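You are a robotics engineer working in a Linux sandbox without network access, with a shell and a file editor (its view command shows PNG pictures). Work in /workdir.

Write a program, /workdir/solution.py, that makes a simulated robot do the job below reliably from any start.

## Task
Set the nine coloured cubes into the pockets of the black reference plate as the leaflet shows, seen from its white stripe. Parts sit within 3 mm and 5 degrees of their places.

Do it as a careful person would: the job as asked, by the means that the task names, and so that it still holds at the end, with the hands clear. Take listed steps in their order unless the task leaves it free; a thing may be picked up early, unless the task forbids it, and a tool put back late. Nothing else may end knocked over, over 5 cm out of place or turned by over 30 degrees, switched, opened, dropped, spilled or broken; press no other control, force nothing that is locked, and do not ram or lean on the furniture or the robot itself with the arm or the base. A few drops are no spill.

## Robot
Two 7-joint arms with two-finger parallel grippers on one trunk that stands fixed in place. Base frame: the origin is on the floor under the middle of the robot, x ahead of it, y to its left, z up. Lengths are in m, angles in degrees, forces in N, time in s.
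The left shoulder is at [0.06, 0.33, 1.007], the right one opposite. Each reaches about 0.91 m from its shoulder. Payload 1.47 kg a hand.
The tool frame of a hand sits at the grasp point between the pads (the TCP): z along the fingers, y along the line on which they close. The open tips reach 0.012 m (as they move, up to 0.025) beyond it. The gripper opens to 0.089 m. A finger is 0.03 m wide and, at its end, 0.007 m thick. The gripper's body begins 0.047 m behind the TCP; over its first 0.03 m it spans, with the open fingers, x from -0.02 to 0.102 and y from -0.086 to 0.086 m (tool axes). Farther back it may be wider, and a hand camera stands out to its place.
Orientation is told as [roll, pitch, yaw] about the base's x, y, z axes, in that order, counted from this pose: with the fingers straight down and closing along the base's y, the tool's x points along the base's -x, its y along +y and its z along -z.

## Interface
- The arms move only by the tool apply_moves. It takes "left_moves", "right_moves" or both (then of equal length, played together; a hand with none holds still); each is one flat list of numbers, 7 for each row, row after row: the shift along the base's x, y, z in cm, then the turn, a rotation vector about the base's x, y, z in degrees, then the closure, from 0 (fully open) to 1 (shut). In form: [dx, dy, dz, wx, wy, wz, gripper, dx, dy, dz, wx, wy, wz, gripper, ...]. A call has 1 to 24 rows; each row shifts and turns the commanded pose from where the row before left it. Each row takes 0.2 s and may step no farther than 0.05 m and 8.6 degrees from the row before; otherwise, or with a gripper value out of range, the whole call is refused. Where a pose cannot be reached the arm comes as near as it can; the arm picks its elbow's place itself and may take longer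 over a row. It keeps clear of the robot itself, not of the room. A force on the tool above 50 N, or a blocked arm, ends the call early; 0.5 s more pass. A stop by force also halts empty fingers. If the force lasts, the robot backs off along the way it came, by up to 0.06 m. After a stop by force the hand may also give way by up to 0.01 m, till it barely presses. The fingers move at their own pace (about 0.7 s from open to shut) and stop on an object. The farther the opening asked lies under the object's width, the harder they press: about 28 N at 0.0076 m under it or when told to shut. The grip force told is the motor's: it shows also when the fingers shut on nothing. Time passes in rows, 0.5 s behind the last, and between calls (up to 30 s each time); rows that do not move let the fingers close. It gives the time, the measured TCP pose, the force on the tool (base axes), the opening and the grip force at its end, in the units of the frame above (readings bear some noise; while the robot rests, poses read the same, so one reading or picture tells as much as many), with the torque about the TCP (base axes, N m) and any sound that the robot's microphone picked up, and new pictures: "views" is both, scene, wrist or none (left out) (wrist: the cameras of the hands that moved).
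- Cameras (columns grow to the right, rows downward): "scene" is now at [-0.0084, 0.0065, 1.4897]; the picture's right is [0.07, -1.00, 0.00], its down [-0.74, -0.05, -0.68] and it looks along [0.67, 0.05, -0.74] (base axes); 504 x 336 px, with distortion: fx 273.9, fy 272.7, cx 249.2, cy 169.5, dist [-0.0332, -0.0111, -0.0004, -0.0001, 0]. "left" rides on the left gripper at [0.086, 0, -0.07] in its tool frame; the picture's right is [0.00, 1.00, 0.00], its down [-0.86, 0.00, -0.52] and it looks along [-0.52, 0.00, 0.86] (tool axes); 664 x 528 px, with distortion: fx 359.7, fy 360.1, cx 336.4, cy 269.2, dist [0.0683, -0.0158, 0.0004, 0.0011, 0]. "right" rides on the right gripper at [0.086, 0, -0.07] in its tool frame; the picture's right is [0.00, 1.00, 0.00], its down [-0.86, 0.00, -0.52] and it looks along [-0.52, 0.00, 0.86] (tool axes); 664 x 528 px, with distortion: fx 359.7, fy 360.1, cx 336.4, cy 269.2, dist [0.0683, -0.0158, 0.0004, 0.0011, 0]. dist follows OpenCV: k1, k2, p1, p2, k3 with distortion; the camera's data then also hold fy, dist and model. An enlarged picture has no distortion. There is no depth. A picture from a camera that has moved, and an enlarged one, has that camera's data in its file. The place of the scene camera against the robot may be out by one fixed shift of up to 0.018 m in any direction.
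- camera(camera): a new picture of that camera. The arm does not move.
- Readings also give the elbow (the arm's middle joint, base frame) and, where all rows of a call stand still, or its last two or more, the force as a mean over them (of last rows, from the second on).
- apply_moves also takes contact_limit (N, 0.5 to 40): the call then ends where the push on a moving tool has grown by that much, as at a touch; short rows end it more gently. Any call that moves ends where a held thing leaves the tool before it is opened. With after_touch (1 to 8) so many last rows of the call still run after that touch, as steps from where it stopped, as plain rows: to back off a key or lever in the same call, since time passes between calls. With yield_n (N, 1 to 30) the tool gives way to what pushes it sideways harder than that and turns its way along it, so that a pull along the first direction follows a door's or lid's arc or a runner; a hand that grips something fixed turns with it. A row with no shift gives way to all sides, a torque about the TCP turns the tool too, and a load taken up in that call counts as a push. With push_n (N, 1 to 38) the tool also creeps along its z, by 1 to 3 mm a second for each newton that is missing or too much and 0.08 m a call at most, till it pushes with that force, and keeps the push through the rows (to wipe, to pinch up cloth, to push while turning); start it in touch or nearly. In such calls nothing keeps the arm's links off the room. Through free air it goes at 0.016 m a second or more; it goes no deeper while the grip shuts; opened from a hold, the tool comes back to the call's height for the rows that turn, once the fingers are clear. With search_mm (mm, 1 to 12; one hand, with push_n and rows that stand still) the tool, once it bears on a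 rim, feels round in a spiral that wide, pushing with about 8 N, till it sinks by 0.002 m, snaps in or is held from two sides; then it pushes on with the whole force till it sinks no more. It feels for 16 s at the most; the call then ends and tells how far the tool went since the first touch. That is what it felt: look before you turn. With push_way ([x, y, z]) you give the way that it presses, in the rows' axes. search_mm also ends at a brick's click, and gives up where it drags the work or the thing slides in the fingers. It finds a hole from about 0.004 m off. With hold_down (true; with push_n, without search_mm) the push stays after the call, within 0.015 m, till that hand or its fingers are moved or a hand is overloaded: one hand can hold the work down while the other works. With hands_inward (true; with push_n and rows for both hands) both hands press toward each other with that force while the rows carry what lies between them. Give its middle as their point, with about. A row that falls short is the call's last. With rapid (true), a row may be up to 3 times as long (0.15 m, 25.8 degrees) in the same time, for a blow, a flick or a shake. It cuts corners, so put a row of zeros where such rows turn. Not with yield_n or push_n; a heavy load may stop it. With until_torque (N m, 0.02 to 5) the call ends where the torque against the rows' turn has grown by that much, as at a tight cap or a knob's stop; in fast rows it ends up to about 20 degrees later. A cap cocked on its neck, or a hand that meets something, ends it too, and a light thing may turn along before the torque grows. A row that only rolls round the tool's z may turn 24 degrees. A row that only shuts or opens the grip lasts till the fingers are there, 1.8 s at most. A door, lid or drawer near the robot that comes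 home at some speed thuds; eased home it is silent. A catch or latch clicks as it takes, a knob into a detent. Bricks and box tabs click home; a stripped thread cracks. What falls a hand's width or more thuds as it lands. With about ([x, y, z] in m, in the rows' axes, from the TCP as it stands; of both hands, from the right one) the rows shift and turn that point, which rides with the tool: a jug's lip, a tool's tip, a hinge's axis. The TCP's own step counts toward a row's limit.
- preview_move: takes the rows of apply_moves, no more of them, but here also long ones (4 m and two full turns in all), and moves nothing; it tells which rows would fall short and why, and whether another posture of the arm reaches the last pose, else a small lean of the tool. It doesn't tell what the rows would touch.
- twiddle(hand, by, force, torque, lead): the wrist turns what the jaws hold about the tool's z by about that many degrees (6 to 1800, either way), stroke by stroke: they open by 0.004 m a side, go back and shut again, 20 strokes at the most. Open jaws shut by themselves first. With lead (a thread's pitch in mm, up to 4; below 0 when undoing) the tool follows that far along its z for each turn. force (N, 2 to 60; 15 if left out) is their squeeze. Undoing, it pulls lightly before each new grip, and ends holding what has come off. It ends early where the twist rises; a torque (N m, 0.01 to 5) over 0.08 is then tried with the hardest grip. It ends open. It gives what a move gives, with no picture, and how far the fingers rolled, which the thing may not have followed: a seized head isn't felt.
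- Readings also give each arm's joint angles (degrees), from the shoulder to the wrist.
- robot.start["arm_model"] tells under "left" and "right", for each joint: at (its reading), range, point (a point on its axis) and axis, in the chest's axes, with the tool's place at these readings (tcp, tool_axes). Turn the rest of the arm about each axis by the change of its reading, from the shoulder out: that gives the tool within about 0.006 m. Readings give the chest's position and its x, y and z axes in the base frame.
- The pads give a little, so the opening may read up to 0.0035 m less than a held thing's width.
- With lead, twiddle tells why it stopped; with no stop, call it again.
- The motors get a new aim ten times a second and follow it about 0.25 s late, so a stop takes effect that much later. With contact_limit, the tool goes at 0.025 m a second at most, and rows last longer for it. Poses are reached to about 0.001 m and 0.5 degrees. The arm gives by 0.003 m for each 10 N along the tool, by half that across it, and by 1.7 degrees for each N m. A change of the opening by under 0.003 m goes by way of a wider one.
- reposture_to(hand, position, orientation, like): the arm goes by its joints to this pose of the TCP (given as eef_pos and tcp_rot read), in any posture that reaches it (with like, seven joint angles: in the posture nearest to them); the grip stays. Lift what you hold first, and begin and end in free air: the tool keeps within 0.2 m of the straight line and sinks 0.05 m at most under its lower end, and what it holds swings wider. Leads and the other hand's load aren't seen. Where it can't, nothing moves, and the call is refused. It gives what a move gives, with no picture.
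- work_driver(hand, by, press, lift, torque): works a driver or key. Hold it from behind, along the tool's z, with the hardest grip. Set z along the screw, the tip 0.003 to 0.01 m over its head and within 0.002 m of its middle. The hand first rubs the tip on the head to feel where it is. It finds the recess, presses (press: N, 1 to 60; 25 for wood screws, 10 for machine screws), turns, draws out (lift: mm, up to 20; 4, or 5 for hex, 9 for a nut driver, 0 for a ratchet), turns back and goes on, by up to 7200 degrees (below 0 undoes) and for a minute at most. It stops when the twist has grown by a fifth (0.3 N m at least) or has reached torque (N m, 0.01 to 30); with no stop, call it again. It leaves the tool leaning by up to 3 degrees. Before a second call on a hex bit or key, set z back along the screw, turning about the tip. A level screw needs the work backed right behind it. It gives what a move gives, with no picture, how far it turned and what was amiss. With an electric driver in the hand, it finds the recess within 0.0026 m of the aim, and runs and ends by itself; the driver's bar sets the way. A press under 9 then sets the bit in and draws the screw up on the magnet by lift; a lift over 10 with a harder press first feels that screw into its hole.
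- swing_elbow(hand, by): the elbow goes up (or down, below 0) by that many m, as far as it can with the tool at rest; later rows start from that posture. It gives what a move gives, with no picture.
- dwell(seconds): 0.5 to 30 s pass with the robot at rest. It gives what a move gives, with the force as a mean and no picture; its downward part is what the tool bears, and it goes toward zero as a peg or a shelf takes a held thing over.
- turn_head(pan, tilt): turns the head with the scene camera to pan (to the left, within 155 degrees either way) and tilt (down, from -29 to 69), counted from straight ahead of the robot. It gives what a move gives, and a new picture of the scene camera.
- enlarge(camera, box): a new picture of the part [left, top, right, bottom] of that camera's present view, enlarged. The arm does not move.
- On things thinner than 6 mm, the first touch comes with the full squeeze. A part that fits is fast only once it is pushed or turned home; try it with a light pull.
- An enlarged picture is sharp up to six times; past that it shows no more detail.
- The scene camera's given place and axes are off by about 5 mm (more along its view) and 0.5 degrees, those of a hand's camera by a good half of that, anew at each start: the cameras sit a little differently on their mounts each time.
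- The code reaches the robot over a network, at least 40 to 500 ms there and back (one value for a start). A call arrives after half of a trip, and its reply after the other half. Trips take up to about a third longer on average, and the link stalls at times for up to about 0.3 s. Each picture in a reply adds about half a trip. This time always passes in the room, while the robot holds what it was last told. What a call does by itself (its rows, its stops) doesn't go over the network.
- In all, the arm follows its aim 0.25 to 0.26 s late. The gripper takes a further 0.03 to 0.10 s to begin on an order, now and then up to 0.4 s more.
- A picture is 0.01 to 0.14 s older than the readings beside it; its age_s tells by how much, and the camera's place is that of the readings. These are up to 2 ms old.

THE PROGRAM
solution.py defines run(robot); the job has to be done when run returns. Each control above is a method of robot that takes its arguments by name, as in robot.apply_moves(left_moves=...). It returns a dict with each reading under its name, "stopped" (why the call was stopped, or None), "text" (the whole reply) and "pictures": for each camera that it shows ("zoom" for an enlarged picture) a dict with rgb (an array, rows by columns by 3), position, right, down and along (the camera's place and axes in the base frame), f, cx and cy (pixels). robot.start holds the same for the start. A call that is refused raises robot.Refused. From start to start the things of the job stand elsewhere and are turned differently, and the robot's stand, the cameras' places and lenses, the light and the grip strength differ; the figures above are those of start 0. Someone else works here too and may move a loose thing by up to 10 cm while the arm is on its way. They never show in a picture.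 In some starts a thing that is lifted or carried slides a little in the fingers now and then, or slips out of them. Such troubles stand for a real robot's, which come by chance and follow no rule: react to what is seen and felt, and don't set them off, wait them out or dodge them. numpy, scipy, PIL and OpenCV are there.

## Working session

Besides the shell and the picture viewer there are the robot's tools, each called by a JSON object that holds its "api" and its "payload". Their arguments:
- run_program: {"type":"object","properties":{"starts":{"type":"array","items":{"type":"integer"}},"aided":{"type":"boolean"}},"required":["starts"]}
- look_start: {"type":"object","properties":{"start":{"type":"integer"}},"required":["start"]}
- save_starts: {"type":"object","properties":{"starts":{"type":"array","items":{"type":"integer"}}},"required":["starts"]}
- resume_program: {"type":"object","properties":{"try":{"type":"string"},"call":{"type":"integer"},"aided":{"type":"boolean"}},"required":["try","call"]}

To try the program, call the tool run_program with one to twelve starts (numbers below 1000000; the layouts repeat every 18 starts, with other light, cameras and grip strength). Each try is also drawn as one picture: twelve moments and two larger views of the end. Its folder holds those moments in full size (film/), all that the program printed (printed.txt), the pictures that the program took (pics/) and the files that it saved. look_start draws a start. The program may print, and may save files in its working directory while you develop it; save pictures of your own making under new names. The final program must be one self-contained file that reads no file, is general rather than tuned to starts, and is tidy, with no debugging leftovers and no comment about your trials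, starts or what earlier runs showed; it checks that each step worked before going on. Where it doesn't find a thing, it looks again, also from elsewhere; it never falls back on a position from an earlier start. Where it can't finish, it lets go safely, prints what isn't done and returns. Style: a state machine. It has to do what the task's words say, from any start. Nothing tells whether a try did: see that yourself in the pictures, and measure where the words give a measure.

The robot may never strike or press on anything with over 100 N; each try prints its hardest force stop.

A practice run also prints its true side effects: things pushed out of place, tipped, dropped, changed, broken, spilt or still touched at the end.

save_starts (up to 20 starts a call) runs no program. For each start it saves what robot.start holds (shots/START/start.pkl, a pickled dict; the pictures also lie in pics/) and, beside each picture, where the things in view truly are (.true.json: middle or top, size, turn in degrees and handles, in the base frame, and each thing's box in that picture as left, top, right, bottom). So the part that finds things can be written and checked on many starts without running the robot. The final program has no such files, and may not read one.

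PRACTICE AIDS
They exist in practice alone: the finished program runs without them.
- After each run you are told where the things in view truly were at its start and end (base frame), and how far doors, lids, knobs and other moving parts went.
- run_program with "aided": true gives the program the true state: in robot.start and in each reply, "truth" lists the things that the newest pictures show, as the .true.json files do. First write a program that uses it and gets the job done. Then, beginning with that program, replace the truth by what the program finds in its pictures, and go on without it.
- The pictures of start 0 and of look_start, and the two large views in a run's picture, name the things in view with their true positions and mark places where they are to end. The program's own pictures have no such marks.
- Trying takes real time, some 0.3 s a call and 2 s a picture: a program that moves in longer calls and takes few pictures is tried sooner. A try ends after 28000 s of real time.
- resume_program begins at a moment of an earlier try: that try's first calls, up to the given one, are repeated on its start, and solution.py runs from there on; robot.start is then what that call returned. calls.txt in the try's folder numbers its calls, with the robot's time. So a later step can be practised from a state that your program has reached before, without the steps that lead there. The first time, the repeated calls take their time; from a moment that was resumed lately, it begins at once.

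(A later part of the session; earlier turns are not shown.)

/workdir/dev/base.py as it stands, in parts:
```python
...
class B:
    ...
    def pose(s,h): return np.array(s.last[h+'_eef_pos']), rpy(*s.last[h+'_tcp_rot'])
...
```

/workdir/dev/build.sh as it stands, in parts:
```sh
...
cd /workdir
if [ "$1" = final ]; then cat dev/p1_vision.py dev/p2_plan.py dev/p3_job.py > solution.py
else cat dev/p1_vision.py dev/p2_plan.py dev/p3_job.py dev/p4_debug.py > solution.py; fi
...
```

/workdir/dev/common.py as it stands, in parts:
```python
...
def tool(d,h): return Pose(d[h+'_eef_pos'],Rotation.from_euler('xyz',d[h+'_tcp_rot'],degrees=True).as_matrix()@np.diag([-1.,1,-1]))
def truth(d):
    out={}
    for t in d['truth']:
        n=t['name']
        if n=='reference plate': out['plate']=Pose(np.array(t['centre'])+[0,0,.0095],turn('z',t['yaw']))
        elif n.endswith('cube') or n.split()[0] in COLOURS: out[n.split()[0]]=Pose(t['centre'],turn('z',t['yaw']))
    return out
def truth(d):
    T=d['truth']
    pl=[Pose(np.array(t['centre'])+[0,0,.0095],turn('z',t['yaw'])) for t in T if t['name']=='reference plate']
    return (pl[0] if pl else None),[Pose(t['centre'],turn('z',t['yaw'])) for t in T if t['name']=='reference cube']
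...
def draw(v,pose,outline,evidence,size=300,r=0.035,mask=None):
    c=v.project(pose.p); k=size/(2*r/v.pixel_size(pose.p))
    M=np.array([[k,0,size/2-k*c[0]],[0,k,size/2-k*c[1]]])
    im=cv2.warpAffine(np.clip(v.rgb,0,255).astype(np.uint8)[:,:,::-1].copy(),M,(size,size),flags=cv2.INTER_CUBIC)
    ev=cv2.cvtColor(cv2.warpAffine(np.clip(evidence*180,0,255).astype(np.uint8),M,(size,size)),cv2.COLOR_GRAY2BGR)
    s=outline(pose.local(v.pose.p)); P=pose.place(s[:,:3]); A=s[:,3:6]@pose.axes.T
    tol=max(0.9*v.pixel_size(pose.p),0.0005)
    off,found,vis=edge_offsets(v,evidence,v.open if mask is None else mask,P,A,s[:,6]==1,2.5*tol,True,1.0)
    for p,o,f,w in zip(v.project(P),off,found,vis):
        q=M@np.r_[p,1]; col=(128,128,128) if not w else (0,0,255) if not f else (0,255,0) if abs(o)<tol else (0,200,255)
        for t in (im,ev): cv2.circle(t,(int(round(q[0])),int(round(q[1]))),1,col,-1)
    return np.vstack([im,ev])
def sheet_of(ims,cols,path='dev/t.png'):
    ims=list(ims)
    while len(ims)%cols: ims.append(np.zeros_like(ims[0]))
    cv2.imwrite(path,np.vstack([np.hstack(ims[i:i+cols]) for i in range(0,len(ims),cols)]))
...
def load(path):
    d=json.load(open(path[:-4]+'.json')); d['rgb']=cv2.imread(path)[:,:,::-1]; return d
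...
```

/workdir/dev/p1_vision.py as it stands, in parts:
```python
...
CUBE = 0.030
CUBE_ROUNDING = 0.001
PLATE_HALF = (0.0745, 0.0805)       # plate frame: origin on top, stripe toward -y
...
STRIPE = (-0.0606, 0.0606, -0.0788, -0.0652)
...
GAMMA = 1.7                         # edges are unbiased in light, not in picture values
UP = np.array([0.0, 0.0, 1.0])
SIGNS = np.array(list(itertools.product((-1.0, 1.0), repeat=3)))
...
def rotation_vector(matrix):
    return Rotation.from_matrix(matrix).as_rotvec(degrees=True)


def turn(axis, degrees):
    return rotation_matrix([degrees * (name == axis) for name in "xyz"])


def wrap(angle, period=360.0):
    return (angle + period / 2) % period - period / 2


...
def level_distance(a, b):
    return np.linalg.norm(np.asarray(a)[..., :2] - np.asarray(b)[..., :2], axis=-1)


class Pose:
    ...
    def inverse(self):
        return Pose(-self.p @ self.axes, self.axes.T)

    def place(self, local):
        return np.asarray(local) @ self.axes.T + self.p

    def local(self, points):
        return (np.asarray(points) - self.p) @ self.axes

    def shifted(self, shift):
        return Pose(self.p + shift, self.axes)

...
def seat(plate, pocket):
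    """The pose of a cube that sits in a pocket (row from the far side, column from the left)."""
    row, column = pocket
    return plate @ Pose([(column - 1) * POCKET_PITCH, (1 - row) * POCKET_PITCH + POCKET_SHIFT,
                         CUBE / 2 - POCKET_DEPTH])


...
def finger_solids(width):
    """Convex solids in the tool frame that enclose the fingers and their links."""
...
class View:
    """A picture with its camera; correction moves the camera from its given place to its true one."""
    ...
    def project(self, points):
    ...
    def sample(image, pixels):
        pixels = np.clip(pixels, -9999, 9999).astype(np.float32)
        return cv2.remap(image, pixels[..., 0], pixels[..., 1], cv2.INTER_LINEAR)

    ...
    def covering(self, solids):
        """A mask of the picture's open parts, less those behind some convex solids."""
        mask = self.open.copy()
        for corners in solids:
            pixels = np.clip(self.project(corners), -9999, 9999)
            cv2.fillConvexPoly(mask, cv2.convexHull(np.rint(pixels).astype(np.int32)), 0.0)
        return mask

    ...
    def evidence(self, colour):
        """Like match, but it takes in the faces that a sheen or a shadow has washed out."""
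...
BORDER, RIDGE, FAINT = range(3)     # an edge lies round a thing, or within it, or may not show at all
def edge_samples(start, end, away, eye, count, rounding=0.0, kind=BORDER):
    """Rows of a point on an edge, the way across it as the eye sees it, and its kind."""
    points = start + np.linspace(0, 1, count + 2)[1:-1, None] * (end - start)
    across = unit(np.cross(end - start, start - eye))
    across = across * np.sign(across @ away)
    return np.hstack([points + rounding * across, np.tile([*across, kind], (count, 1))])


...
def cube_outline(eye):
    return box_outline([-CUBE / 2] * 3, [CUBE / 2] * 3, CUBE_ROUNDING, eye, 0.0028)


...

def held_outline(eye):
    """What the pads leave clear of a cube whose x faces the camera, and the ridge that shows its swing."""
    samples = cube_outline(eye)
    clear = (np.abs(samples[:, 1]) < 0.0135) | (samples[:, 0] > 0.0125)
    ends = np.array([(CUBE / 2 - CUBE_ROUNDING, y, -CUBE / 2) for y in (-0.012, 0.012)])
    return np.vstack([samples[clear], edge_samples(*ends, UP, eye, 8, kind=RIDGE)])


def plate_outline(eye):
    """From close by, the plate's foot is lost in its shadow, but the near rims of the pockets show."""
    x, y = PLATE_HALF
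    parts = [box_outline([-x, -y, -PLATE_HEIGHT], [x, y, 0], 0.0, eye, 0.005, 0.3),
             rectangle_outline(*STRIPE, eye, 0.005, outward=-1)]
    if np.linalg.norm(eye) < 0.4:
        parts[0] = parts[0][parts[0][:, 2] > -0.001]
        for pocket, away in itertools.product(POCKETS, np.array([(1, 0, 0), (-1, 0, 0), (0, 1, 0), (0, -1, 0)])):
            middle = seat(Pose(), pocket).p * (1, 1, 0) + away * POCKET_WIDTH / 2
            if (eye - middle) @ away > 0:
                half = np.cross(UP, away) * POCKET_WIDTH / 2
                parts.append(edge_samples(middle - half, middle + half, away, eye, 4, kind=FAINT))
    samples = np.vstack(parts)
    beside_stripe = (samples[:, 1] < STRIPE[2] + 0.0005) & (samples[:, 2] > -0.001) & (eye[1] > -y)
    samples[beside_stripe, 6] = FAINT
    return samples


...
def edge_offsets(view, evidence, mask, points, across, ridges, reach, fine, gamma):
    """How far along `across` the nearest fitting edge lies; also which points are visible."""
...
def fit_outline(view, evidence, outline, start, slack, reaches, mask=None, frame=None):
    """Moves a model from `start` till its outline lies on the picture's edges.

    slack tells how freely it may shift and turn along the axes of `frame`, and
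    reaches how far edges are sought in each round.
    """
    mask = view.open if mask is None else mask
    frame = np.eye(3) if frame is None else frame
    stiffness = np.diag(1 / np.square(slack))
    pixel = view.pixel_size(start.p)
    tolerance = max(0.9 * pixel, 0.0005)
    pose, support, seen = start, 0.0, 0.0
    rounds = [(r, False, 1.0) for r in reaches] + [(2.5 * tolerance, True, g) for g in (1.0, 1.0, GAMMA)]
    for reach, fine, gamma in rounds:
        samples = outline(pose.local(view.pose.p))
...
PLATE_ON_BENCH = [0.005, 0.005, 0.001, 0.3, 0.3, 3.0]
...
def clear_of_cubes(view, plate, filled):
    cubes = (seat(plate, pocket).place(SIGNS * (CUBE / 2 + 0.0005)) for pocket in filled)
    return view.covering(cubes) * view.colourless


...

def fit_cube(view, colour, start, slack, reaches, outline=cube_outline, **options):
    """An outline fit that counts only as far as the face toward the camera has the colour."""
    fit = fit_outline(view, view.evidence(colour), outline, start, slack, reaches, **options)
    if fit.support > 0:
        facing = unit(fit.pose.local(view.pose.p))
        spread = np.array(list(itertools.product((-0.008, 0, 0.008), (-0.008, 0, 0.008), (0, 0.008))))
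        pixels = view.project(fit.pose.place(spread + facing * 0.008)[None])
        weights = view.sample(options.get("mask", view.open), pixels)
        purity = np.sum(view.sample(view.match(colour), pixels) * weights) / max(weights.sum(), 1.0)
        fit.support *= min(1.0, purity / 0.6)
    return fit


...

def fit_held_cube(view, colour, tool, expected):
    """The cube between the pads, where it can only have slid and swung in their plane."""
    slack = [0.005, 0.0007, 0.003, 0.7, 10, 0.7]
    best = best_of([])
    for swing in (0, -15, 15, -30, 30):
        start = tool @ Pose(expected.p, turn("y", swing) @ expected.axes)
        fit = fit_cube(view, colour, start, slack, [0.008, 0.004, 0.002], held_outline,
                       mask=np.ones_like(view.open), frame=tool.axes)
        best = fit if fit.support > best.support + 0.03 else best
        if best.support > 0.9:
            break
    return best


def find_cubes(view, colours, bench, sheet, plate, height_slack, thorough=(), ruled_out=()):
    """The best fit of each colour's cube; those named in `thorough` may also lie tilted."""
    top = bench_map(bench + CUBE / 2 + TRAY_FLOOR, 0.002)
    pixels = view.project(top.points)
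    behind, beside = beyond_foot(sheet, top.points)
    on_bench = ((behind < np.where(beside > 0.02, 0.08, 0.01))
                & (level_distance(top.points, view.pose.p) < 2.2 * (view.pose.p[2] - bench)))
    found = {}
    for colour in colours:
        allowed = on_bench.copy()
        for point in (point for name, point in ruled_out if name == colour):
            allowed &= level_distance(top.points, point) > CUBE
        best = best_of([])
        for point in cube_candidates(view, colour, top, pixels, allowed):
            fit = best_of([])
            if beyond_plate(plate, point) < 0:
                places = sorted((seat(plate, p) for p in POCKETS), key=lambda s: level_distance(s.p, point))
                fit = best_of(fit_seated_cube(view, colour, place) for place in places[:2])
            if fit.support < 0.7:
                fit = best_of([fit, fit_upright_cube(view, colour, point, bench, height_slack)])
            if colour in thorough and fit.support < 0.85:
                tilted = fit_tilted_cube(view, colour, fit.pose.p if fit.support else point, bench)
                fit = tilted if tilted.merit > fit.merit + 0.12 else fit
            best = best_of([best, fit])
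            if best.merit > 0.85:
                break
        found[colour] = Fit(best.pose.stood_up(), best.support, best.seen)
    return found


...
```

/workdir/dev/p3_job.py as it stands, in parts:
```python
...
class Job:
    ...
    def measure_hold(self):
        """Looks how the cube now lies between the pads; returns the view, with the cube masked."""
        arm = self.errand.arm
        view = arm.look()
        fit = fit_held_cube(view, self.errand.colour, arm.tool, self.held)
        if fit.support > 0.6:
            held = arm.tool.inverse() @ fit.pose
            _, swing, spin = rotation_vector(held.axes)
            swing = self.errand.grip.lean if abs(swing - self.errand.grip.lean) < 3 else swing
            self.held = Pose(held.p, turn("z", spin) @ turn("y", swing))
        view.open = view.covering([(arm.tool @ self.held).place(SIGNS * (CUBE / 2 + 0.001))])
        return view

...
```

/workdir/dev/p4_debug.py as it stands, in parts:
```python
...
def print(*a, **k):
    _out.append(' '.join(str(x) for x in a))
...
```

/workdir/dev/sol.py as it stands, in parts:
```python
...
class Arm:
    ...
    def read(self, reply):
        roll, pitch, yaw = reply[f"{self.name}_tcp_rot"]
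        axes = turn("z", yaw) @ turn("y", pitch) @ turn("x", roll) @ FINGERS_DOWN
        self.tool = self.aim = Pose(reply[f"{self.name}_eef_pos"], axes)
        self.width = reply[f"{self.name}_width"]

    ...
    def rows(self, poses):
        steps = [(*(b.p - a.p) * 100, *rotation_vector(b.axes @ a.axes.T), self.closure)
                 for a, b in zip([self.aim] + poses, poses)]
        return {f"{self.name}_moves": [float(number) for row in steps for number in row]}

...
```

```bash
cd /workdir && for s in 26 34 20; do echo == $s; grep -B3 -A1 "SEARCH" runs/009_start$s/log.txt | cut -c1-200; done; grep -B4 -A3 "did not get hold" runs/009_start34/log.txt | cut -c1-220; python - <<'EOF'
import pickle,numpy as np
np.set_printoptions(precision=1,suppress=True)
m=pickle.load(open('runs/009_start34/meta.pkl','rb'))
print([len(m[k]) for k in ('pics','moves','calls')]); print(m['pics'][10]['truth'][:3])
import glob; print(len(glob.glob('runs/009_start34/pics/*.png')))
EOF
```

```text
== 26
   call 290 apply_moves  touch in row 4 (
[295 400s 0.8c] align>INSERT held [ 1.4 -0.3 32.3] [-0.1 20.   0.3] off [ 5.   1.3 11.2] plate (676.4 140.1 869.2 y17.7 t0.0)
   call 296 apply_moves  touch in row 5 (
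   call 297 apply_moves SEARCH stopped in row 2 (right hand): it sank and bears again, or is held from two sides; the commanded pose is now the measured one
[297 404s 0.0c] insert>RELEASE held [ 1.4 -0.3 32.3] [-0.1 20.   0.3] off [3.2 0.1 0.7]
--
[315 430s 0.2c] carry>ALIGN held [ 0.3  0.2 27. ] [-0.  14.   0.2] off [-1.   0.9 51.4]
[324 437s 0.7c] align>INSERT held [-0.2 -0.3 27.8] [-0.  14.   0.3] off [-0.4 -0.4 14.1] plate (676.2 140.5 869.3 y17.6 t0.0)
   call 325 apply_moves  touch in row 7 (
   call 326 apply_moves SEARCH stopped in row 2 (right hand): it sank and bears again, or is held from two sides; the commanded pose is now the measured one
[326 442s 0.0c] insert>RELEASE held [-0.2 -0.3 27.8] [-0.  14.   0.3] off [ 1.   0.2 -0.6]
== 34
[176 315s 0.3c] carry>ALIGN held [-1.1 -0.3 25.6] [0. 0. 0.] off [ 1.5  0.2 50.8]
[179 320s 0.2c] align>INSERT held [-1.5 -0.2 25.7] [0. 0. 0.] off [ 0.2 -0.3 14.3] plate (673.9 157.3 869.0 y-90.3 t0.0)
   call 180 apply_moves  touch in row 6 (
   call 181 apply_moves SEARCH stopped in row 2 (left hand): it sank and bears again, or is held from two sides; the commanded pose is now the measured one
[181 329s 0.0c] insert>RELEASE held [-1.5 -0.2 25.7] [0. 0. 0.] off [-2.  -0.4  0.5]
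== 20
[194 351s 0.3c] carry>ALIGN held [-0.  -0.1 25.7] [ 0.  0. -0.] off [-1.2  0.1 52.7]
[197 355s 0.2c] align>INSERT held [-0.4  0.  26. ] [ 0.  0. -0.] off [-0.  -0.7 14.1] plate (582.4 202.8 868.8 y-73.3 t0.0)
   call 198 apply_moves  touch in row 5 (
   call 199 apply_moves SEARCH stopped in row 2 (left hand): it sank and bears again, or is held from two sides; the commanded pose is now the measured one
[199 361s 0.0c] insert>RELEASE held [-0.4  0.  26. ] [ 0.  0. -0.] off [-0.9 -0.3  0.3]
--
[217 393s 0.2c] carry>ALIGN held [-0.   0.2 27.1] [0.  0.  0.2] off [ 0.6  0.2 51.6]
[220 398s 0.2c] align>INSERT held [ 0.   0.  26.8] [0.  0.  0.2] off [-0.2  0.6 15. ] plate (582.4 202.3 869.0 y-73.1 t0.0)
   call 221 apply_moves  touch in row 6 (
   call 222 apply_moves SEARCH stopped in row 2 (left hand): it sank and bears again, or is held from two sides; the commanded pose is now the measured one
[222 404s 0.0c] insert>RELEASE held [ 0.   0.  26.8] [0.  0.  0.2] off [-0.5  0.6  0.1]
[12 20s 1.2c] measure_plate>SURVEY plate (674.9 156.1 868.4 y-89.6 t0.0) bench 0.8499 head [-20.5 -17.8  17.7] sheet (802.3 23.5 867.7 y-91.3 t60.1)
[16 26s 1.0c] survey>CHOOSE re(752 -181 868) or(742 -93 867) ye(569 -42 868) gr(742 -266 871) bl(572 -99 869) pu(675 -24 871) pi(570 -216 867) br(592 -274 872) wh(689 -184 869)
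[18 26s 0.0c] choose>APPROACH purple left (7, 0.0, 0.046) pick (672.1 -22.8 898.6 y-25.8 t7.0) tw4 drop (725.2 109.5 900.1 y0.4 t7.0) tw19 spot False cost 0.7
[21 35s 0.7c] approach>GRASP (677.5 -18.1 869.4 y-115.3 t0.2) (7, 0.0, 0.046)
The fingers did not get hold of the purple cube.
[25 43s 0.0c] grasp>SURVEY off [ 0.6 -0.4  1.4] w45.6
[30 50s 0.9c] survey>CHOOSE re(753 -182 868) or(743 -93 866) ye(569 -42 868) gr(742 -266 871) bl(572 -99 869) pu(655 -99 871) pi(569 -216 868) br(592 -274 872) wh(689 -184 870)
[32 50s 0.0c] choose>APPROACH purple left (14, 0.0, 0.046) pick (649.4 -96.6 898.7 y-26.6 t14.0) tw9 drop (722.2 109.4 901.0 y0.4 t14.0) tw19 spot False cost 1.3
[88, 177, 310]
[{'name': 'reference plate', 'centre': [0.675, 0.156, 0.859], 'size': [0.149, 0.161, 0.019], 'yaw': -90.0, 'tilt': 0, 'foot_top_z': [0.85, 0.869]}, {'name': 'reference cube', 'centre': [0.747, -0.256, 0.865], 'size': [0.03, 0.03, 0.03], 'yaw': -165.0, 'tilt': 0, 'foot_top_z': [0.85, 0.88]}, {'name': 'reference cube', 'centre': [0.689, -0.174, 0.869], 'size': [0.03, 0.03, 0.03], 'yaw': -113.0, 'tilt': 0, 'foot_top_z': [0.854, 0.884]}]
91
```

```bash
cd /workdir && cat >> dev/common.py <<'EOF'
def P(a): return None if a is None else Pose(*a)
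def shots(run):
    m=pickle.load(open(run+'/meta.pkl','rb')); fs=[f for f in sorted(glob.glob(run+'/pics/*.png'),key=lambda f:int(f.split('/')[-1].split('_')[0])) if '/000_' not in f]
    assert len(fs)==len(m['pics']),(len(fs),len(m['pics']))
    for f,d in zip(fs,m['pics']):
        d['file']=f; d['name']=f.split('/')[1][4:].replace('start','')+'/'+f.split('/')[-1][:-4]
        for k in ('tool','mount','head','held','plate','sheet'): d[k]=P(d[k])
        if d['cubes'] is not None: d['cubes']={c:P(x) for c,x in d['cubes'].items()}
        yield d
def view_of(d):
    pic=load(d['file'])
    if d['tool'] is None: return View(pic,d['head'])
    T=d['tool']; v=View(pic,T@d['mount']@T.inverse()); v.open=v.covering(T.place(s) for s in finger_solids(d['width'])); return v
EOF
cat > dev/t11.py <<'EOF'
from common import *
ims=[]
for run,calls in (('runs/009_start26',(246,249,255,283)),('runs/009_start28',(51,54,60))):
    for d in shots(run):
        if d['call'] in calls:
            v=view_of(d); f=fit_held_cube(v,d['colour'],d['tool'],d['held']); h=d['tool'].inverse()@f.pose
            _,cs=truth(d); t=min(cs,key=lambda c:np.linalg.norm(c.p-d['tool'].p))
            print(d['name'],'exp',d['held'].p*1000,rotation_vector(d['held'].axes),'fit',h.p*1000,rotation_vector(h.axes),'%.2f'%f.support,'true',d['tool'].local(t.p)*1000)
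            ims.append(draw(v,f.pose,held_outline,v.evidence(d['colour']),size=260,r=0.035,mask=np.ones_like(v.open)))
sheet_of(ims,7)
EOF
python dev/t11.py
```

```text
26/284_right exp [ 1.7  0.  29.7] [ 0. 20.  0.] fit [ 1.7 -0.1 31.6] [-0.5 18.9  0.1] 0.98 true [ 0.7 -0.2 32.3]
26/287_right exp [ 1.7 -0.1 31.6] [-0.  20.   0.1] fit [ 5.7 -1.2 24.5] [-0.8 14.2 -0. ] 0.70 true [ 1.1  0.1 32.4]
26/293_right exp [ 1.3 -0.1 31.9] [-0.  20.   0.2] fit [ 5.9 -0.8 24.5] [-0.6 14.3 -0.1] 0.73 true [ 1.4  0.3 32.5]
26/322_right exp [ 4.8  0.2 26. ] [-0.1 15.4  0.4] fit [ 1.4 -0.  32.2] [-0.4 19.2  0.2] 1.00 true [ 0.5 -0.1 32.7]
28/063_right exp [ 1.7  0.  29.7] [ 0. 20.  0.] fit [ 3.1  0.4 34.9] [-0.2 28.2  0.2] 0.61 true [ 2.4 -0.1 31.6]
28/066_right exp [ 3.1  0.4 34.9] [-0.  28.2  0.2] fit [ 2.4  0.2 31.5] [ 0.1 84.2  0.2] 0.68 true [ 1.5 -0.1 32.1]
28/074_right exp [ 2.4  0.2 31.5] [-0.2 84.2  0.2] fit [ 2.3  0.5 32.4] [ 0.2 34.2 -0.2] 0.73 true [ 1.8  0.6 32.1]
```

View /workdir/dev/t.png

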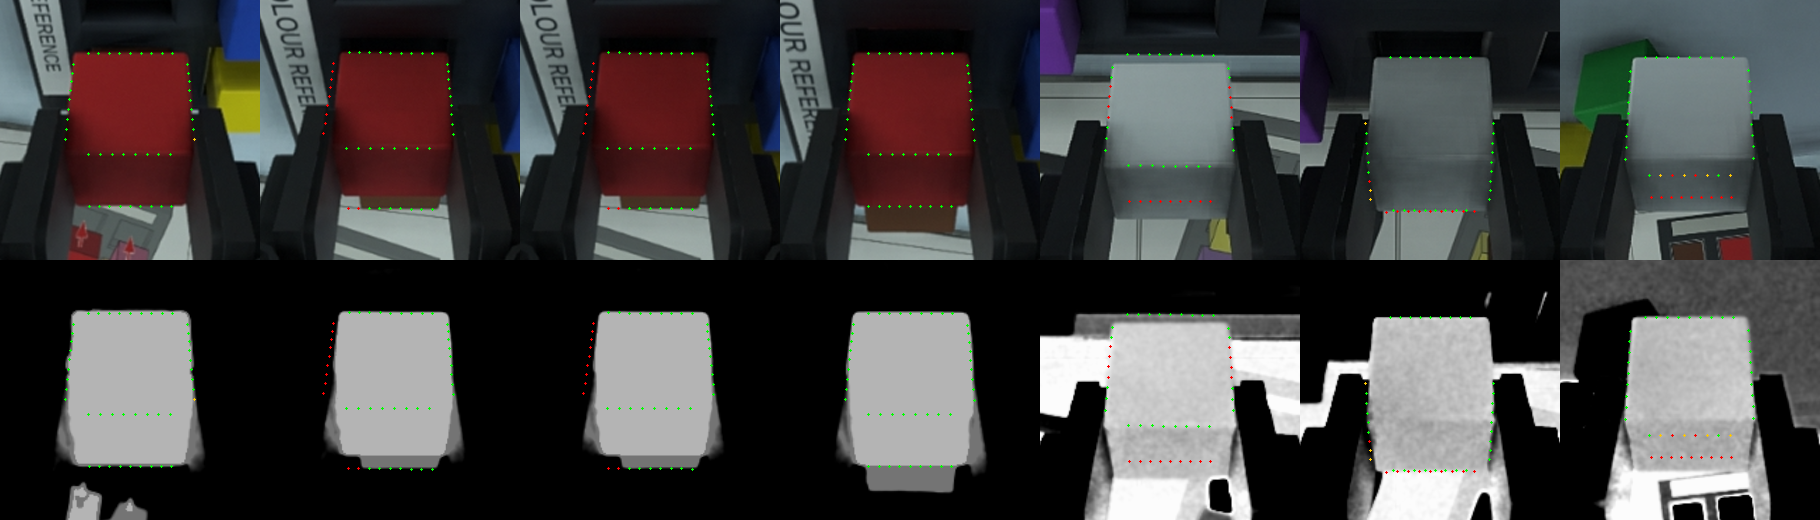

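```bash
cd /workdir && cp dev/p1_vision.py dev/p1_old.py && python - <<'EOF'
s=open('dev/p1_vision.py').read()
old=s[s.index('def held_outline(eye):'):s.index('def plate_outline(eye):')]
new='''def held_outline(eye):
    """What the pads leave clear of a cube whose x faces the camera, and the ridge that shows its swing."""
    samples = cube_outline(eye)
    clear = (np.abs(samples[:, 1]) < 0.0135) | (samples[:, 0] > 0.0125)
    ends = np.array([(CUBE / 2 - CUBE_ROUNDING, y, -CUBE / 2) for y in (-0.012, 0.012)])
    samples = np.vstack([samples[clear], edge_samples(*ends, UP, eye, 8)])
    samples[:, 6] = RIDGE
    return samples


'''
s=s.replace(old,new)
old=s[s.index('def fit_held_cube('):s.index('def find_cubes(')]
new='''def edge_maps(view):
    """How surely a level edge, and an upright one, runs through each pixel."""
    shade = np.log(view.balanced + 0.15)
    maps = []
    for axis, blur in enumerate(((9, 1), (1, 7))):
        slope = np.linalg.norm(np.gradient(cv2.blur(shade, blur), axis=axis), axis=2)
        slope = slope - cv2.GaussianBlur(slope, (0, 0), 3) * 0.8
        maps.append(cv2.GaussianBlur(np.clip(slope / 0.012 - 0.2, 0, 1), (0, 0), 0.8))
    return maps


def fit_held_cube(view, tool, expected):
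    """The cube between the pads, where it can only have slid and swung in their plane.

    It has edges along its outline and none across its faces, whatever lies behind it.
    """
    level, upright = edge_maps(view)
    slides = np.array([(x, 0.0, z) for x in np.arange(-18, 19) for z in np.arange(-14, 33)]) * 0.0005
    span = np.linspace(-0.011, 0.011, 24)
    faces = np.array([(CUBE / 2, 0, along) for along in span] + [(along, 0, -CUBE / 2) for along in span[2:-2:2]])
    guesses = []
    for swing in range(-30, 31, 5):
        cube = tool @ Pose(expected.p * (1, 0, 1), turn("y", swing) @ expected.axes)
        outline = held_outline(cube.local(view.pose.p))
        sides = np.abs(outline[:, 4]) > 0.5

        def edges(image, points):
            return view.sample(image, view.project(cube.place(points) + (slides @ tool.axes.T)[:, None]))

        score = (3 * edges(level, outline[~sides, :3]).mean(axis=1) + 2 * edges(upright, outline[sides, :3]).mean(axis=1)
                 - 0.8 * edges(level, faces).sum(axis=1) - 60 * np.linalg.norm(slides, axis=1) - 0.3 * abs(swing) ** 0.3)
        guesses.append((score.max(), cube.shifted(tool.axes @ slides[score.argmax()])))
    start = max(guesses, key=lambda guess: guess[0])[1]
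    everywhere = np.ones_like(view.open)
    return fit_outline(view, everywhere, held_outline, start, [0.002, 0.0007, 0.002, 0.7, 3, 0.7], [],
                       mask=everywhere, frame=tool.axes)


'''
s=s.replace(old,new)
s=s.replace('''def fit_cube(view, colour, start, slack, reaches, outline=cube_outline, **options):''','''def fit_cube(view, colour, start, slack, reaches, outline=cube_outline):''')
s=s.replace("start, slack, reaches, **options)","start, slack, reaches)").replace('options.get("mask", view.open)','view.open')
open('dev/p1_vision.py','w').write(s)
EOF
cat > dev/t11.py <<'EOF'
from common import *
rng=np.random.default_rng(0)
noise=float(sys.argv[1]); runs=sys.argv[2:]
ims=[];E=[];ts=[]
for run in runs:
    R=[]
    for d in shots(run):
        if d['holds'] and d['truth']:
            _,cs=truth(d); t=min(cs,key=lambda c:np.linalg.norm(c.p-d['tool'].p)); tp=d['tool'].local(t.p)
            if np.linalg.norm(tp-(0,0,.028))>0.02: continue
            exp=Pose(tp+np.array([rng.uniform(-6,6),0,rng.uniform(-12,4)])*noise/1000,turn('y',d['lean']+(rng.uniform(-20,20) if noise>1 else 0)))
            if noise>1: exp.p=(exp.p-tp)/noise+tp
            v=view_of(d); t0=time.time(); f=fit_held_cube(v,d['tool'],exp); ts.append(time.time()-t0); h=d['tool'].inverse()@f.pose
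            R.append((d,v,f,np.r_[(h.p-tp)*1000,rotation_vector(h.axes)[1]-d['lean'],f.support]))
    A=np.array([r[3] for r in R]); med=np.median(A,axis=0); print(run,len(R),'median',med,'std',A.std(axis=0),'min sup %.2f'%A[:,4].min())
    for d,v,f,e in R:
        if np.abs(e-med)[:3].max()>1.8 or abs(e[3])>3.5 or e[4]<0.7:
            print('  ',d['name'],d['colour'],e)
            ims.append(draw(v,f.pose,held_outline,edge_maps(v)[0],size=260,r=0.035,mask=np.ones_like(v.open))) if len(ims)<14 else 0
print(np.mean(ts))
if ims: sheet_of(ims,7)
EOF
sed -i 's/off,found,vis=edge_offsets(v,evidence,/off,found,vis=edge_offsets(v,np.ones_like(v.open) if outline is held_outline else evidence,/' dev/common.py
python dev/t11.py 0.3 runs/009_*; python dev/t11.py 1 runs/009_*
```

```text
runs/009_start20 20 median [-0.3 -0.  -0.3 -0.8  1. ] std [0.4 0.3 0.4 0.4 0. ] min sup 0.98
runs/009_start26 52 median [ 0.5 -0.2 -0.5 -0.6  1. ] std [0.4 0.3 0.4 0.3 0. ] min sup 0.91
runs/009_start28 28 median [ 0.1  0.4 -1.1 -0.7  1. ] std [0.6 0.3 0.6 0.3 0. ] min sup 0.89
runs/009_start34 30 median [ 0.1  0.1 -0.7 -0.4  1. ] std [0.6 0.2 0.9 0.9 0. ] min sup 0.89
   34/110_left white [ 2.1 -0.  -3.3 -1.7  0.9]
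0.11357624530792236
runs/009_start20 20 median [-0.3 -0.  -0.3 -0.9  1. ] std [0.4 0.3 0.4 0.4 0. ] min sup 0.98
runs/009_start26 52 median [ 0.5 -0.2 -0.5 -0.6  1. ] std [0.4 0.3 0.4 0.3 0. ] min sup 0.91
runs/009_start28 28 median [ 0.2  0.4 -1.1 -0.7  1. ] std [0.6 0.3 0.6 0.3 0. ] min sup 0.89
runs/009_start34 30 median [ 0.1  0.1 -0.8 -0.4  1. ] std [0.6 0.2 0.9 0.9 0. ] min sup 0.82
   34/110_left white [ 2.1  0.1 -3.3 -1.7  0.8]
0.11980923689328707
```

```bash
cd /workdir && python dev/t11.py 1.01 runs/009_*
```

```text
Traceback (most recent call last):
  File "/workdir/dev/t11.py", line 13, in <module>
    v=view_of(d); t0=time.time(); f=fit_held_cube(v,d['tool'],exp); ts.append(time.time()-t0); h=d['tool'].inverse()@f.pose
                                    ~~~~~~~~~~~~~^^^^^^^^^^^^^^^^^
  File "/workdir/dev/p1_vision.py", line 726, in fit_held_cube
    score = (3 * edges(level, outline[~sides, :3]).mean(axis=1) + 2 * edges(upright, outline[sides, :3]).mean(axis=1)
                                                                      ~~~~~^^^^^^^^^^^^^^^^^^^^^^^^^^^^^
  File "/workdir/dev/p1_vision.py", line 724, in edges
    return view.sample(image, view.project(cube.place(points) + (slides @ tool.axes.T)[:, None]))
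           ~~~~~~~~~~~^^^^^^^^^^^^^^^^^^^^^^^^^^^^^^^^^^^^^^^^^^^^^^^^^^^^^^^^^^^^^^^^^^^^^^^^^^^
  File "/workdir/dev/p1_vision.py", line 209, in sample
    return cv2.remap(image, pixels[..., 0], pixels[..., 1], cv2.INTER_LINEAR)
           ~~~~~~~~~^^^^^^^^^^^^^^^^^^^^^^^^^^^^^^^^^^^^^^^^^^^^^^^^^^^^^^^^^
cv2.error: OpenCV(4.12.0) /io/opencv/modules/imgproc/src/imgwarp.cpp:1703: error: (-215:Assertion failed) !_map1.empty() in function 'remap'
```

View /workdir/dev/t.png

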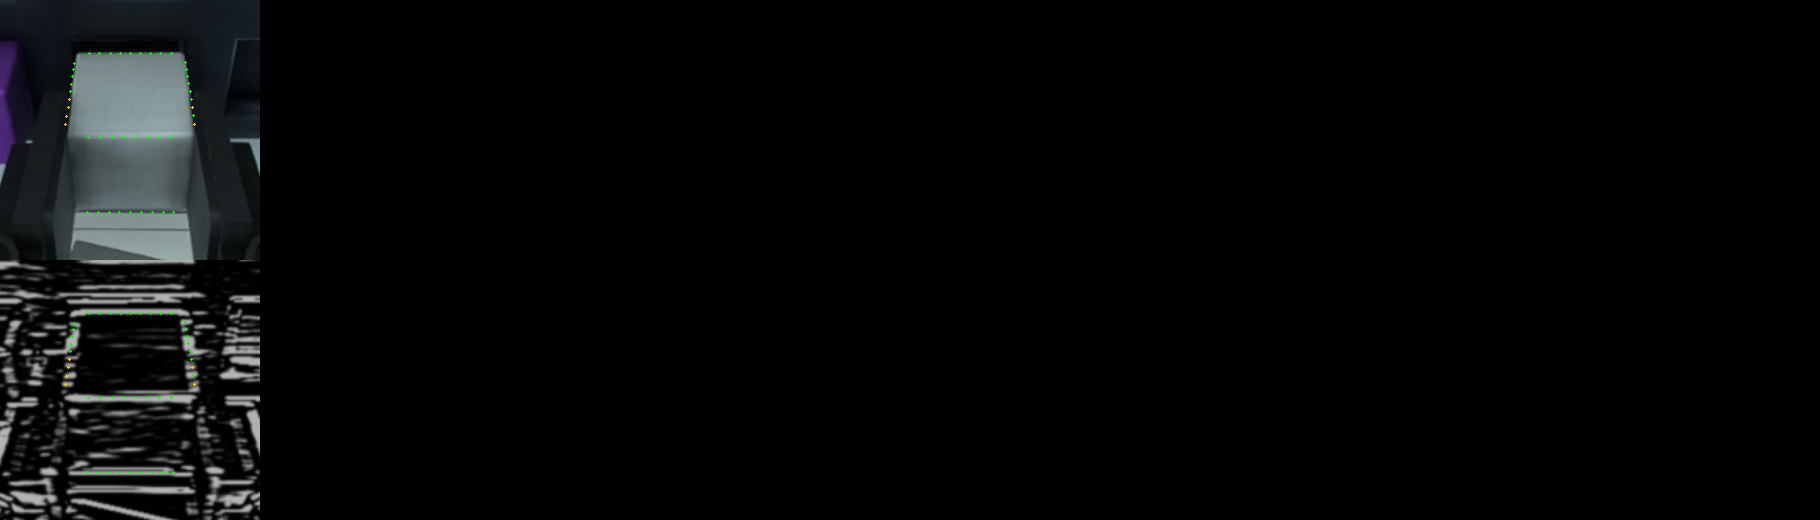

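```bash
cd /workdir && python - <<'EOF'
s=open('dev/p1_vision.py').read()
old=s[s.index('def fit_held_cube('):s.index('def find_cubes(')]
new='''def fit_held_cube(view, tool, expected):
    """The cube between the pads, where it can only have slid and swung in their plane.

    It has edges along its outline and none across its faces, whatever lies behind it.
    """
    level, upright = edge_maps(view)
    slides = np.array(list(itertools.product(range(-18, 19), [0], range(-14, 33)))) * 0.0005
    span = np.linspace(-0.011, 0.011, 24)
    faces = np.array([(CUBE / 2, 0, along) for along in span] + [(along, 0, -CUBE / 2) for along in span[2:-2:2]])
    last_swing = rotation_vector(expected.axes)[1]

    def edges(image, points):
        return view.sample(image, view.project(points + (slides @ tool.axes.T)[:, None])).mean(axis=1)

    guesses = []
    for swing in (last_swing, *range(-35, 36, 5)):
        cube = tool @ Pose(expected.p * (1, 0, 1), turn("y", swing))
        outline = held_outline(cube.local(view.pose.p))
        points, sides = cube.place(outline[:, :3]), np.abs(outline[:, 4]) > 0.5
        score = (3 * edges(level, points[~sides]) + 2 * edges(upright, points[sides])
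                 - 27 * edges(level, cube.place(faces))
                 - 60 * np.linalg.norm(slides, axis=1) - 0.3 * abs(swing - last_swing) ** 0.3)
        guesses.append((score.max(), cube.shifted(tool.axes @ slides[score.argmax()])))
    start = max(guesses, key=lambda guess: guess[0])[1]
    everywhere = np.ones_like(view.open)
    return fit_outline(view, everywhere, held_outline, start, [0.002, 0.0007, 0.002, 0.7, 3, 0.7], [],
                       mask=everywhere, frame=tool.axes)


'''
s=s.replace(old,new)
open('dev/p1_vision.py','w').write(s)
s=open('dev/p3_job.py').read()
s=s.replace("fit = fit_held_cube(view, self.errand.colour, arm.tool, self.held)","fit = fit_held_cube(view, arm.tool, self.held)")
open('dev/p3_job.py','w').write(s)
EOF
sed -i "s/turn('y',d\['lean'\]+(rng.uniform(-20,20) if noise>1 else 0))/turn('y',min(35,d['lean']+(rng.uniform(-20,20) if noise>1 else 0)))/" dev/t11.py
python dev/t11.py 1.01 runs/009_*
cat > dev/t12.py <<'EOF'
from common import *
for run in sys.argv[1:]:
    print(run); last=None; rows={}
    for d in shots(run):
        if d['holds'] and d['truth'] and d['state']=='align':
            pl,cs=truth(d); T=d['tool']; t=min(cs,key=lambda c:np.linalg.norm(c.p-T.p))
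            v=view_of(d); f=fit_held_cube(v,T,d['held']); v.open=v.covering([f.pose.place(SIGNS*(CUBE/2+0.001))])
            filled=[d['pockets'][c] for c in d['seated']]; mask=clear_of_cubes(v,d['plate'],filled)
            g=fit_outline(v,v.darkness,plate_outline,d['plate'],PLATE_ON_BENCH,[0.008,0.004,0.002],mask)
            pk=d['pockets'][d['colour']]; L=Pose((0,0,0),turn('z',T.yaw))
            eh=L.local(f.pose.p-t.p)*1000; ep=L.local(seat(g.pose,pk).p-seat(pl,pk).p)*1000
            rows.setdefault((d['colour'],d['name'][-4:],d['lean'],round(wrap(T.yaw-pl.yaw)/90)),[]).append(np.r_[eh,ep,(eh-ep)[:2],g.support*10,g.seen*10,wrap(g.pose.yaw-pl.yaw)])
    for k,r in rows.items():
        m=np.mean(r,axis=0); print('%-32s'%(k,),len(r),'held',m[:3],'pocket',m[3:6],'REL',m[6:8],m[8:])
EOF
python dev/t12.py runs/009_*
```

```text
runs/009_start20Traceback (most recent call last):
  File "/workdir/dev/t11.py", line 13, in <module>
    v=view_of(d); t0=time.time(); f=fit_held_cube(v,d['tool'],exp); ts.append(time.time()-t0); h=d['tool'].inverse()@f.pose
                                    ~~~~~~~~~~~~~^^^^^^^^^^^^^^^^^
  File "/workdir/dev/p1_vision.py", line 727, in fit_held_cube
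    score = (3 * edges(level, points[~sides]) + 2 * edges(upright, points[sides])
                                                    ~~~~~^^^^^^^^^^^^^^^^^^^^^^^^
  File "/workdir/dev/p1_vision.py", line 720, in edges
    return view.sample(image, view.project(points + (slides @ tool.axes.T)[:, None])).mean(axis=1)
           ~~~~~~~~~~~^^^^^^^^^^^^^^^^^^^^^^^^^^^^^^^^^^^^^^^^^^^^^^^^^^^^^^^^^^^^^^^
  File "/workdir/dev/p1_vision.py", line 209, in sample
    return cv2.remap(image, pixels[..., 0], pixels[..., 1], cv2.INTER_LINEAR)
           ~~~~~~~~~^^^^^^^^^^^^^^^^^^^^^^^^^^^^^^^^^^^^^^^^^^^^^^^^^^^^^^^^^
cv2.error: OpenCV(4.12.0) /io/opencv/modules/imgproc/src/imgwarp.cpp:1703: error: (-215:Assertion failed) !_map1.empty() in function 'remap'

Traceback (most recent call last):
  File "/workdir/dev/t12.py", line 7, in <module>
    v=view_of(d); f=fit_held_cube(v,T,d['held']); v.open=v.covering([f.pose.place(SIGNS*(CUBE/2+0.001))])
                    ~~~~~~~~~~~~~^^^^^^^^^^^^^^^
  File "/workdir/dev/p1_vision.py", line 727, in fit_held_cube
    score = (3 * edges(level, points[~sides]) + 2 * edges(upright, points[sides])
                                                    ~~~~~^^^^^^^^^^^^^^^^^^^^^^^^
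  File "/workdir/dev/p1_vision.py", line 720, in edges
    return view.sample(image, view.project(points + (slides @ tool.axes.T)[:, None])).mean(axis=1)
           ~~~~~~~~~~~^^^^^^^^^^^^^^^^^^^^^^^^^^^^^^^^^^^^^^^^^^^^^^^^^^^^^^^^^^^^^^^
  File "/workdir/dev/p1_vision.py", line 209, in sample
    return cv2.remap(image, pixels[..., 0], pixels[..., 1], cv2.INTER_LINEAR)
           ~~~~~~~~~^^^^^^^^^^^^^^^^^^^^^^^^^^^^^^^^^^^^^^^^^^^^^^^^^^^^^^^^^
cv2.error: OpenCV(4.12.0) /io/opencv/modules/imgproc/src/imgwarp.cpp:1703: error: (-215:Assertion failed) !_map1.empty() in function 'remap'
```

```bash
cd /workdir && sed -i 's/for swing in (last_swing, \*range(-35, 36, 5)):/for swing in (np.clip(last_swing, -25, 35), *range(-25, 36, 5)):/' dev/p1_vision.py && python dev/t11.py 1.01 runs/009_*; python dev/t12.py runs/009_*
```

```text
runs/009_start20 20 median [-0.3 -0.  -0.4 -0.9  1. ] std [0.4 0.3 0.4 0.4 0. ] min sup 0.98
runs/009_start26 52 median [ 0.5 -0.2 -0.5 -0.7  1. ] std [0.4 0.3 0.4 1.  0. ] min sup 0.84
   26/257_left brown [ 0.7 -0.1  0.1 -7.3  0.8]
runs/009_start28 28 median [ 0.2  0.4 -1.1 -0.6  1. ] std [2.  0.4 1.1 8.2 0.1] min sup 0.50
   28/063_right white [0.2 0.4 4.4 9.5 0.8]
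   28/066_right white [ 10.4  -0.9  -1.6 -43.1   0.5]
runs/009_start34 30 median [ 0.2  0.1 -0.8 -0.5  1. ] std [0.8 0.3 1.2 3.5 0.1] min sup 0.80
   34/106_left white [ 2.5 -0.7 -5.2 -2.8  0.8]
   34/110_left white [ 2.1 -0.1 -3.3 -1.8  0.9]
   34/283_right brown [  1.2  -0.2  -0.7 -19.5   0.8]
0.1247574494435237
runs/009_start20
('purple', 'left', 0, 1)         1 held [ 0.5 -0.1  0.4] pocket [0.1 0.1 0.4] REL [ 0.3 -0.2] [10.   3.4 -0.2]
('white', 'left', 14, 1)         1 held [ 0.2 -0.5  0. ] pocket [ 0.1 -0.1  0.3] REL [ 0.1 -0.4] [10.   3.4 -0.2]
('green', 'left', 0, 1)          3 held [ 0.6 -0.3  0.5] pocket [ 0.3 -0.2  0.1] REL [ 0.3 -0.1] [10.   1.8 -0.1]
('yellow', 'left', 0, 1)         1 held [-0.3  0.3  0.4] pocket [0.6 0.4 0.6] REL [-0.9 -0. ] [ 9.8  4.1 -0.2]
('blue', 'ight', 20, 1)          1 held [ 0.4 -0.4  0.5] pocket [0.6 0.1 0.5] REL [-0.2 -0.4] [10.   6.6 -0.1]
('orange', 'left', 14, 1)        1 held [ 0.6 -0.1 -0.4] pocket [ 1.5 -0.2 -0.1] REL [-0.9  0.2] [10.   3.8 -0.1]
('brown', 'ight', 7, 1)          1 held [-0.2  0.4  1.1] pocket [0.9 0.7 1.2] REL [-1.1 -0.3] [10.   5.4 -0.2]
('red', 'left', 0, 1)            1 held [0.3 0.4 0.3] pocket [1.6 0.6 0.2] REL [-1.3 -0.2] [10.   5.8 -0.3]
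('pink', 'left', 0, 1)           1 held [-0.5  0.1  0.5] pocket [ 1.5 -0.1  0.6] REL [-2.   0.2] [10.   4.6 -0.1]
runs/009_start26
('purple', 'left', 7, 0)         3 held [-0.6 -0.2  0.3] pocket [-1.3 -0.2  0.3] REL [ 0.7 -0. ] [10.   3.8 -0.1]
('white', 'left', 7, 0)          1 held [-0.8  0.3  0.2] pocket [-1.3  0.2  0.5] REL [0.5 0.1] [ 8.8  4.3 -0.1]
('green', 'ight', 20, 0)         2 held [-0.9 -0.3  0.3] pocket [-2.6  0.3  0.6] REL [ 1.7 -0.6] [ 8.3  5.1 -0.1]
('yellow', 'left', 7, 0)         2 held [-1.4 -0.1  0.6] pocket [-1.4 -0.4  0.7] REL [0.1 0.3] [9.  3.3 0.1]
('blue', 'ight', 20, 0)          4 held [-0.5 -0.2  0.4] pocket [-1.9 -0.3  0.8] REL [1.4 0. ] [ 8.   4.4 -0.3]
('orange', 'ight', 14, 0)        3 held [-0.5 -0.2  0.3] pocket [-1.7  0.2  0.7] REL [ 1.2 -0.4] [ 8.7  3.3 -0.3]
('brown', 'left', 7, 0)          4 held [-0.6 -0.2  0.6] pocket [-1.9  0.6  1.1] REL [ 1.4 -0.8] [10.   2.  -0.1]
('red', 'ight', 20, 0)           12 held [-0.5 -0.3  0.2] pocket [-1.8  0.7  0.7] REL [ 1.3 -1. ] [ 9.   2.2 -0.3]
('pink', 'ight', 14, 0)          4 held [-0.3 -0.3  0.1] pocket [-1.5  0.8  0.9] REL [ 1.2 -1.1] [ 8.5  1.4 -0.2]
runs/009_start28
('purple', 'ight', 14, 1)        2 held [0.  0.6 1.5] pocket [-1.   0.3  1.2] REL [1.1 0.3] [10.   3.8  0. ]
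('white', 'ight', 20, 1)         1 held [-8.8 -0.1 -3.4] pocket [-1.5  0.4  0.8] REL [-7.3 -0.5] [8.9 3.8 0.1]
('white', 'left', 7, 1)          1 held [-0.7  0.7  0.2] pocket [-0.7  0.6  0.2] REL [0.  0.2] [9.8 4.2 0.4]
('green', 'left', 20, 1)         2 held [ 0.9  0.6 -0.2] pocket [-0.8  0.5  0.2] REL [1.7 0.1] [10.   1.9  0.4]
('yellow', 'ight', 7, 1)         2 held [-0.5  0.5  1.2] pocket [0.7 0.5 1.1] REL [-1.2  0. ] [10.   5.2  0.5]
('blue', 'left', 0, 1)           1 held [-0.9 -0.   0.5] pocket [0.3 0.1 0.4] REL [-1.2 -0.1] [10.   7.1  0.4]
('orange', 'left', 0, 1)         2 held [-0.9 -0.   1.2] pocket [-0.3  0.1  0.6] REL [-0.7 -0.1] [9.9 4.7 0.4]
('brown', 'left', 0, 1)          1 held [-0.1 -0.1  0.9] pocket [0.8 0.1 1.1] REL [-0.9 -0.3] [10.   5.2  0.3]
('red', 'ight', 7, 1)            4 held [0.  0.5 1.2] pocket [1.2 0.3 1.1] REL [-1.2  0.2] [9.8 5.5 0.5]
('pink', 'ight', 14, 1)          1 held [-0.4  0.4  1. ] pocket [ 0.7 -0.5  1.4] REL [-1.1  0.9] [10.   3.5  0.3]
runs/009_start34
('purple', 'left', 14, 1)        1 held [ 0.6  0.3 -0.1] pocket [-0.2  1.1  0.5] REL [ 0.8 -0.9] [10.   3.7  0.4]
('white', 'left', 7, 1)          4 held [-1.  -0.1  2.1] pocket [-0.3  0.8  0.5] REL [-0.7 -0.8] [10.   4.1  0.4]
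('green', 'left', 7, 1)          2 held [-0.1  0.5  0.2] pocket [-1.   0.6  0.4] REL [ 0.8 -0.1] [10.   2.   0.4]
('yellow', 'left', 0, 1)         1 held [-0.2  0.6  1.2] pocket [0.5 0.6 0.8] REL [-0.7 -0. ] [10.   5.1  0.3]
('blue', 'left', 0, 1)           1 held [ 0.1 -0.   0.7] pocket [-0.1  0.3  0.5] REL [ 0.1 -0.4] [10.   7.1 -0.3]
('orange', 'left', 7, 1)         2 held [0.1 0.  0.4] pocket [ 0.1 -0.   0.4] REL [-0.1  0. ] [10.   4.5 -0.2]
('brown', 'ight', 14, 1)         1 held [-0.4 -0.2  1. ] pocket [-0.5  0.9  1.5] REL [ 0.2 -1.2] [10.   5.3 -0.2]
('red', 'ight', 20, 1)           2 held [-0.6 -0.1  1.3] pocket [-0.1  0.7  1.4] REL [-0.5 -0.8] [10.   5.3 -0.1]
('pink', 'left', 14, 1)          4 held [0.5 0.  0.3] pocket [0.8 0.2 0.7] REL [-0.2 -0.2] [10.   3.9 -0.1]
```

```bash
cd /workdir && cat > dev/t13.py <<'EOF'
from common import *
import collections
R=collections.defaultdict(list)
def klass(p,a):
    x,y=p[:2]
    if abs(abs(x)-PLATE_HALF[0])<2e-4: return 'side'
    if abs(y-PLATE_HALF[1])<2e-4: return 'far'
    if abs(y+PLATE_HALF[1])<2e-4: return 'near'
    if abs(y-STRIPE[2])<1e-4: return 'stripe_out'
    if abs(y-STRIPE[3])<1e-4: return 'stripe_in'
    if y<STRIPE[3]: return 'stripe_end'
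    return 'rim_x' if abs(a[0])>abs(a[1]) else 'rim_y+' if a[1]>0 else 'rim_y-'
for run in sys.argv[1:]:
    for d in shots(run):
        if d['tool'] is None or not d['truth'] or d['state'] not in('align','carry','measure_plate','release'): continue
        pl,cs=truth(d); T=d['tool']
        if pl is None or level_distance(pl.p,T.p)>0.1: continue
        v=view_of(d)
        if d['holds']:
            f=fit_held_cube(v,T,d['held']); v.open=v.covering([f.pose.place(SIGNS*(CUBE/2+0.001))])
        filled=[d['pockets'][c] for c in (d['seated']|({d['colour']} if d['state']=='release' else set()))]; mask=clear_of_cubes(v,pl,filled)
        g=fit_outline(v,v.darkness,plate_outline,pl,[.005,.005,.005,.3,.3,3],[0.004,0.002],mask)
        if g.seen<0.4: continue
        eye=g.pose.local(v.pose.p); s=plate_outline(eye); Pt=g.pose.place(s[:,:3]); A=s[:,3:6]@g.pose.axes.T
        off,found,vis=edge_offsets(v,v.darkness,mask,Pt,A,s[:,6]==1,0.00125,True,GAMMA)
        for k in np.nonzero(found)[0]:
            ang=np.degrees(np.arcsin(abs(s[k,5])))
            R[(klass(s[k,:3],s[k,3:6]),int(ang//20)*20)].append(off[k]*1000)
for k in sorted(R): print(k,len(R[k]),'%.2f +- %.2f'%(np.median(R[k]),np.std(R[k])))
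EOF
python dev/t13.py runs/009_*
```

```text
('far', 0) 204 0.00 +- 0.06
('far', 20) 228 -0.01 +- 0.08
('far', 40) 324 -0.01 +- 0.11
('far', 60) 48 -0.02 +- 0.12
('near', 0) 143 0.38 +- 0.26
('near', 20) 190 0.03 +- 0.04
('near', 40) 204 -0.05 +- 0.08
('rim_x', 0) 640 -0.07 +- 0.35
('rim_x', 20) 351 -0.07 +- 0.21
('rim_x', 40) 134 0.03 +- 0.30
('rim_x', 60) 24 -0.15 +- 0.18
('rim_y+', 0) 124 -0.02 +- 0.35
('rim_y+', 20) 103 0.02 +- 0.16
('rim_y+', 40) 20 0.34 +- 0.12
('rim_y-', 0) 330 0.51 +- 0.38
('rim_y-', 20) 470 0.51 +- 0.48
('rim_y-', 40) 20 0.90 +- 0.54
('side', 0) 957 0.03 +- 0.07
('side', 20) 1719 -0.01 +- 0.08
('side', 40) 460 -0.01 +- 0.12
('side', 60) 75 -0.06 +- 0.30
('stripe_end', 0) 164 0.17 +- 0.11
('stripe_end', 20) 308 -0.19 +- 0.33
('stripe_end', 40) 50 -0.47 +- 0.71
('stripe_end', 60) 32 -0.94 +- 0.37
('stripe_in', 0) 771 0.05 +- 0.11
('stripe_in', 20) 650 0.10 +- 0.06
('stripe_in', 40) 326 0.11 +- 0.07
('stripe_out', 0) 831 0.32 +- 0.15
('stripe_out', 20) 642 0.10 +- 0.10
('stripe_out', 40) 231 0.05 +- 0.07
```

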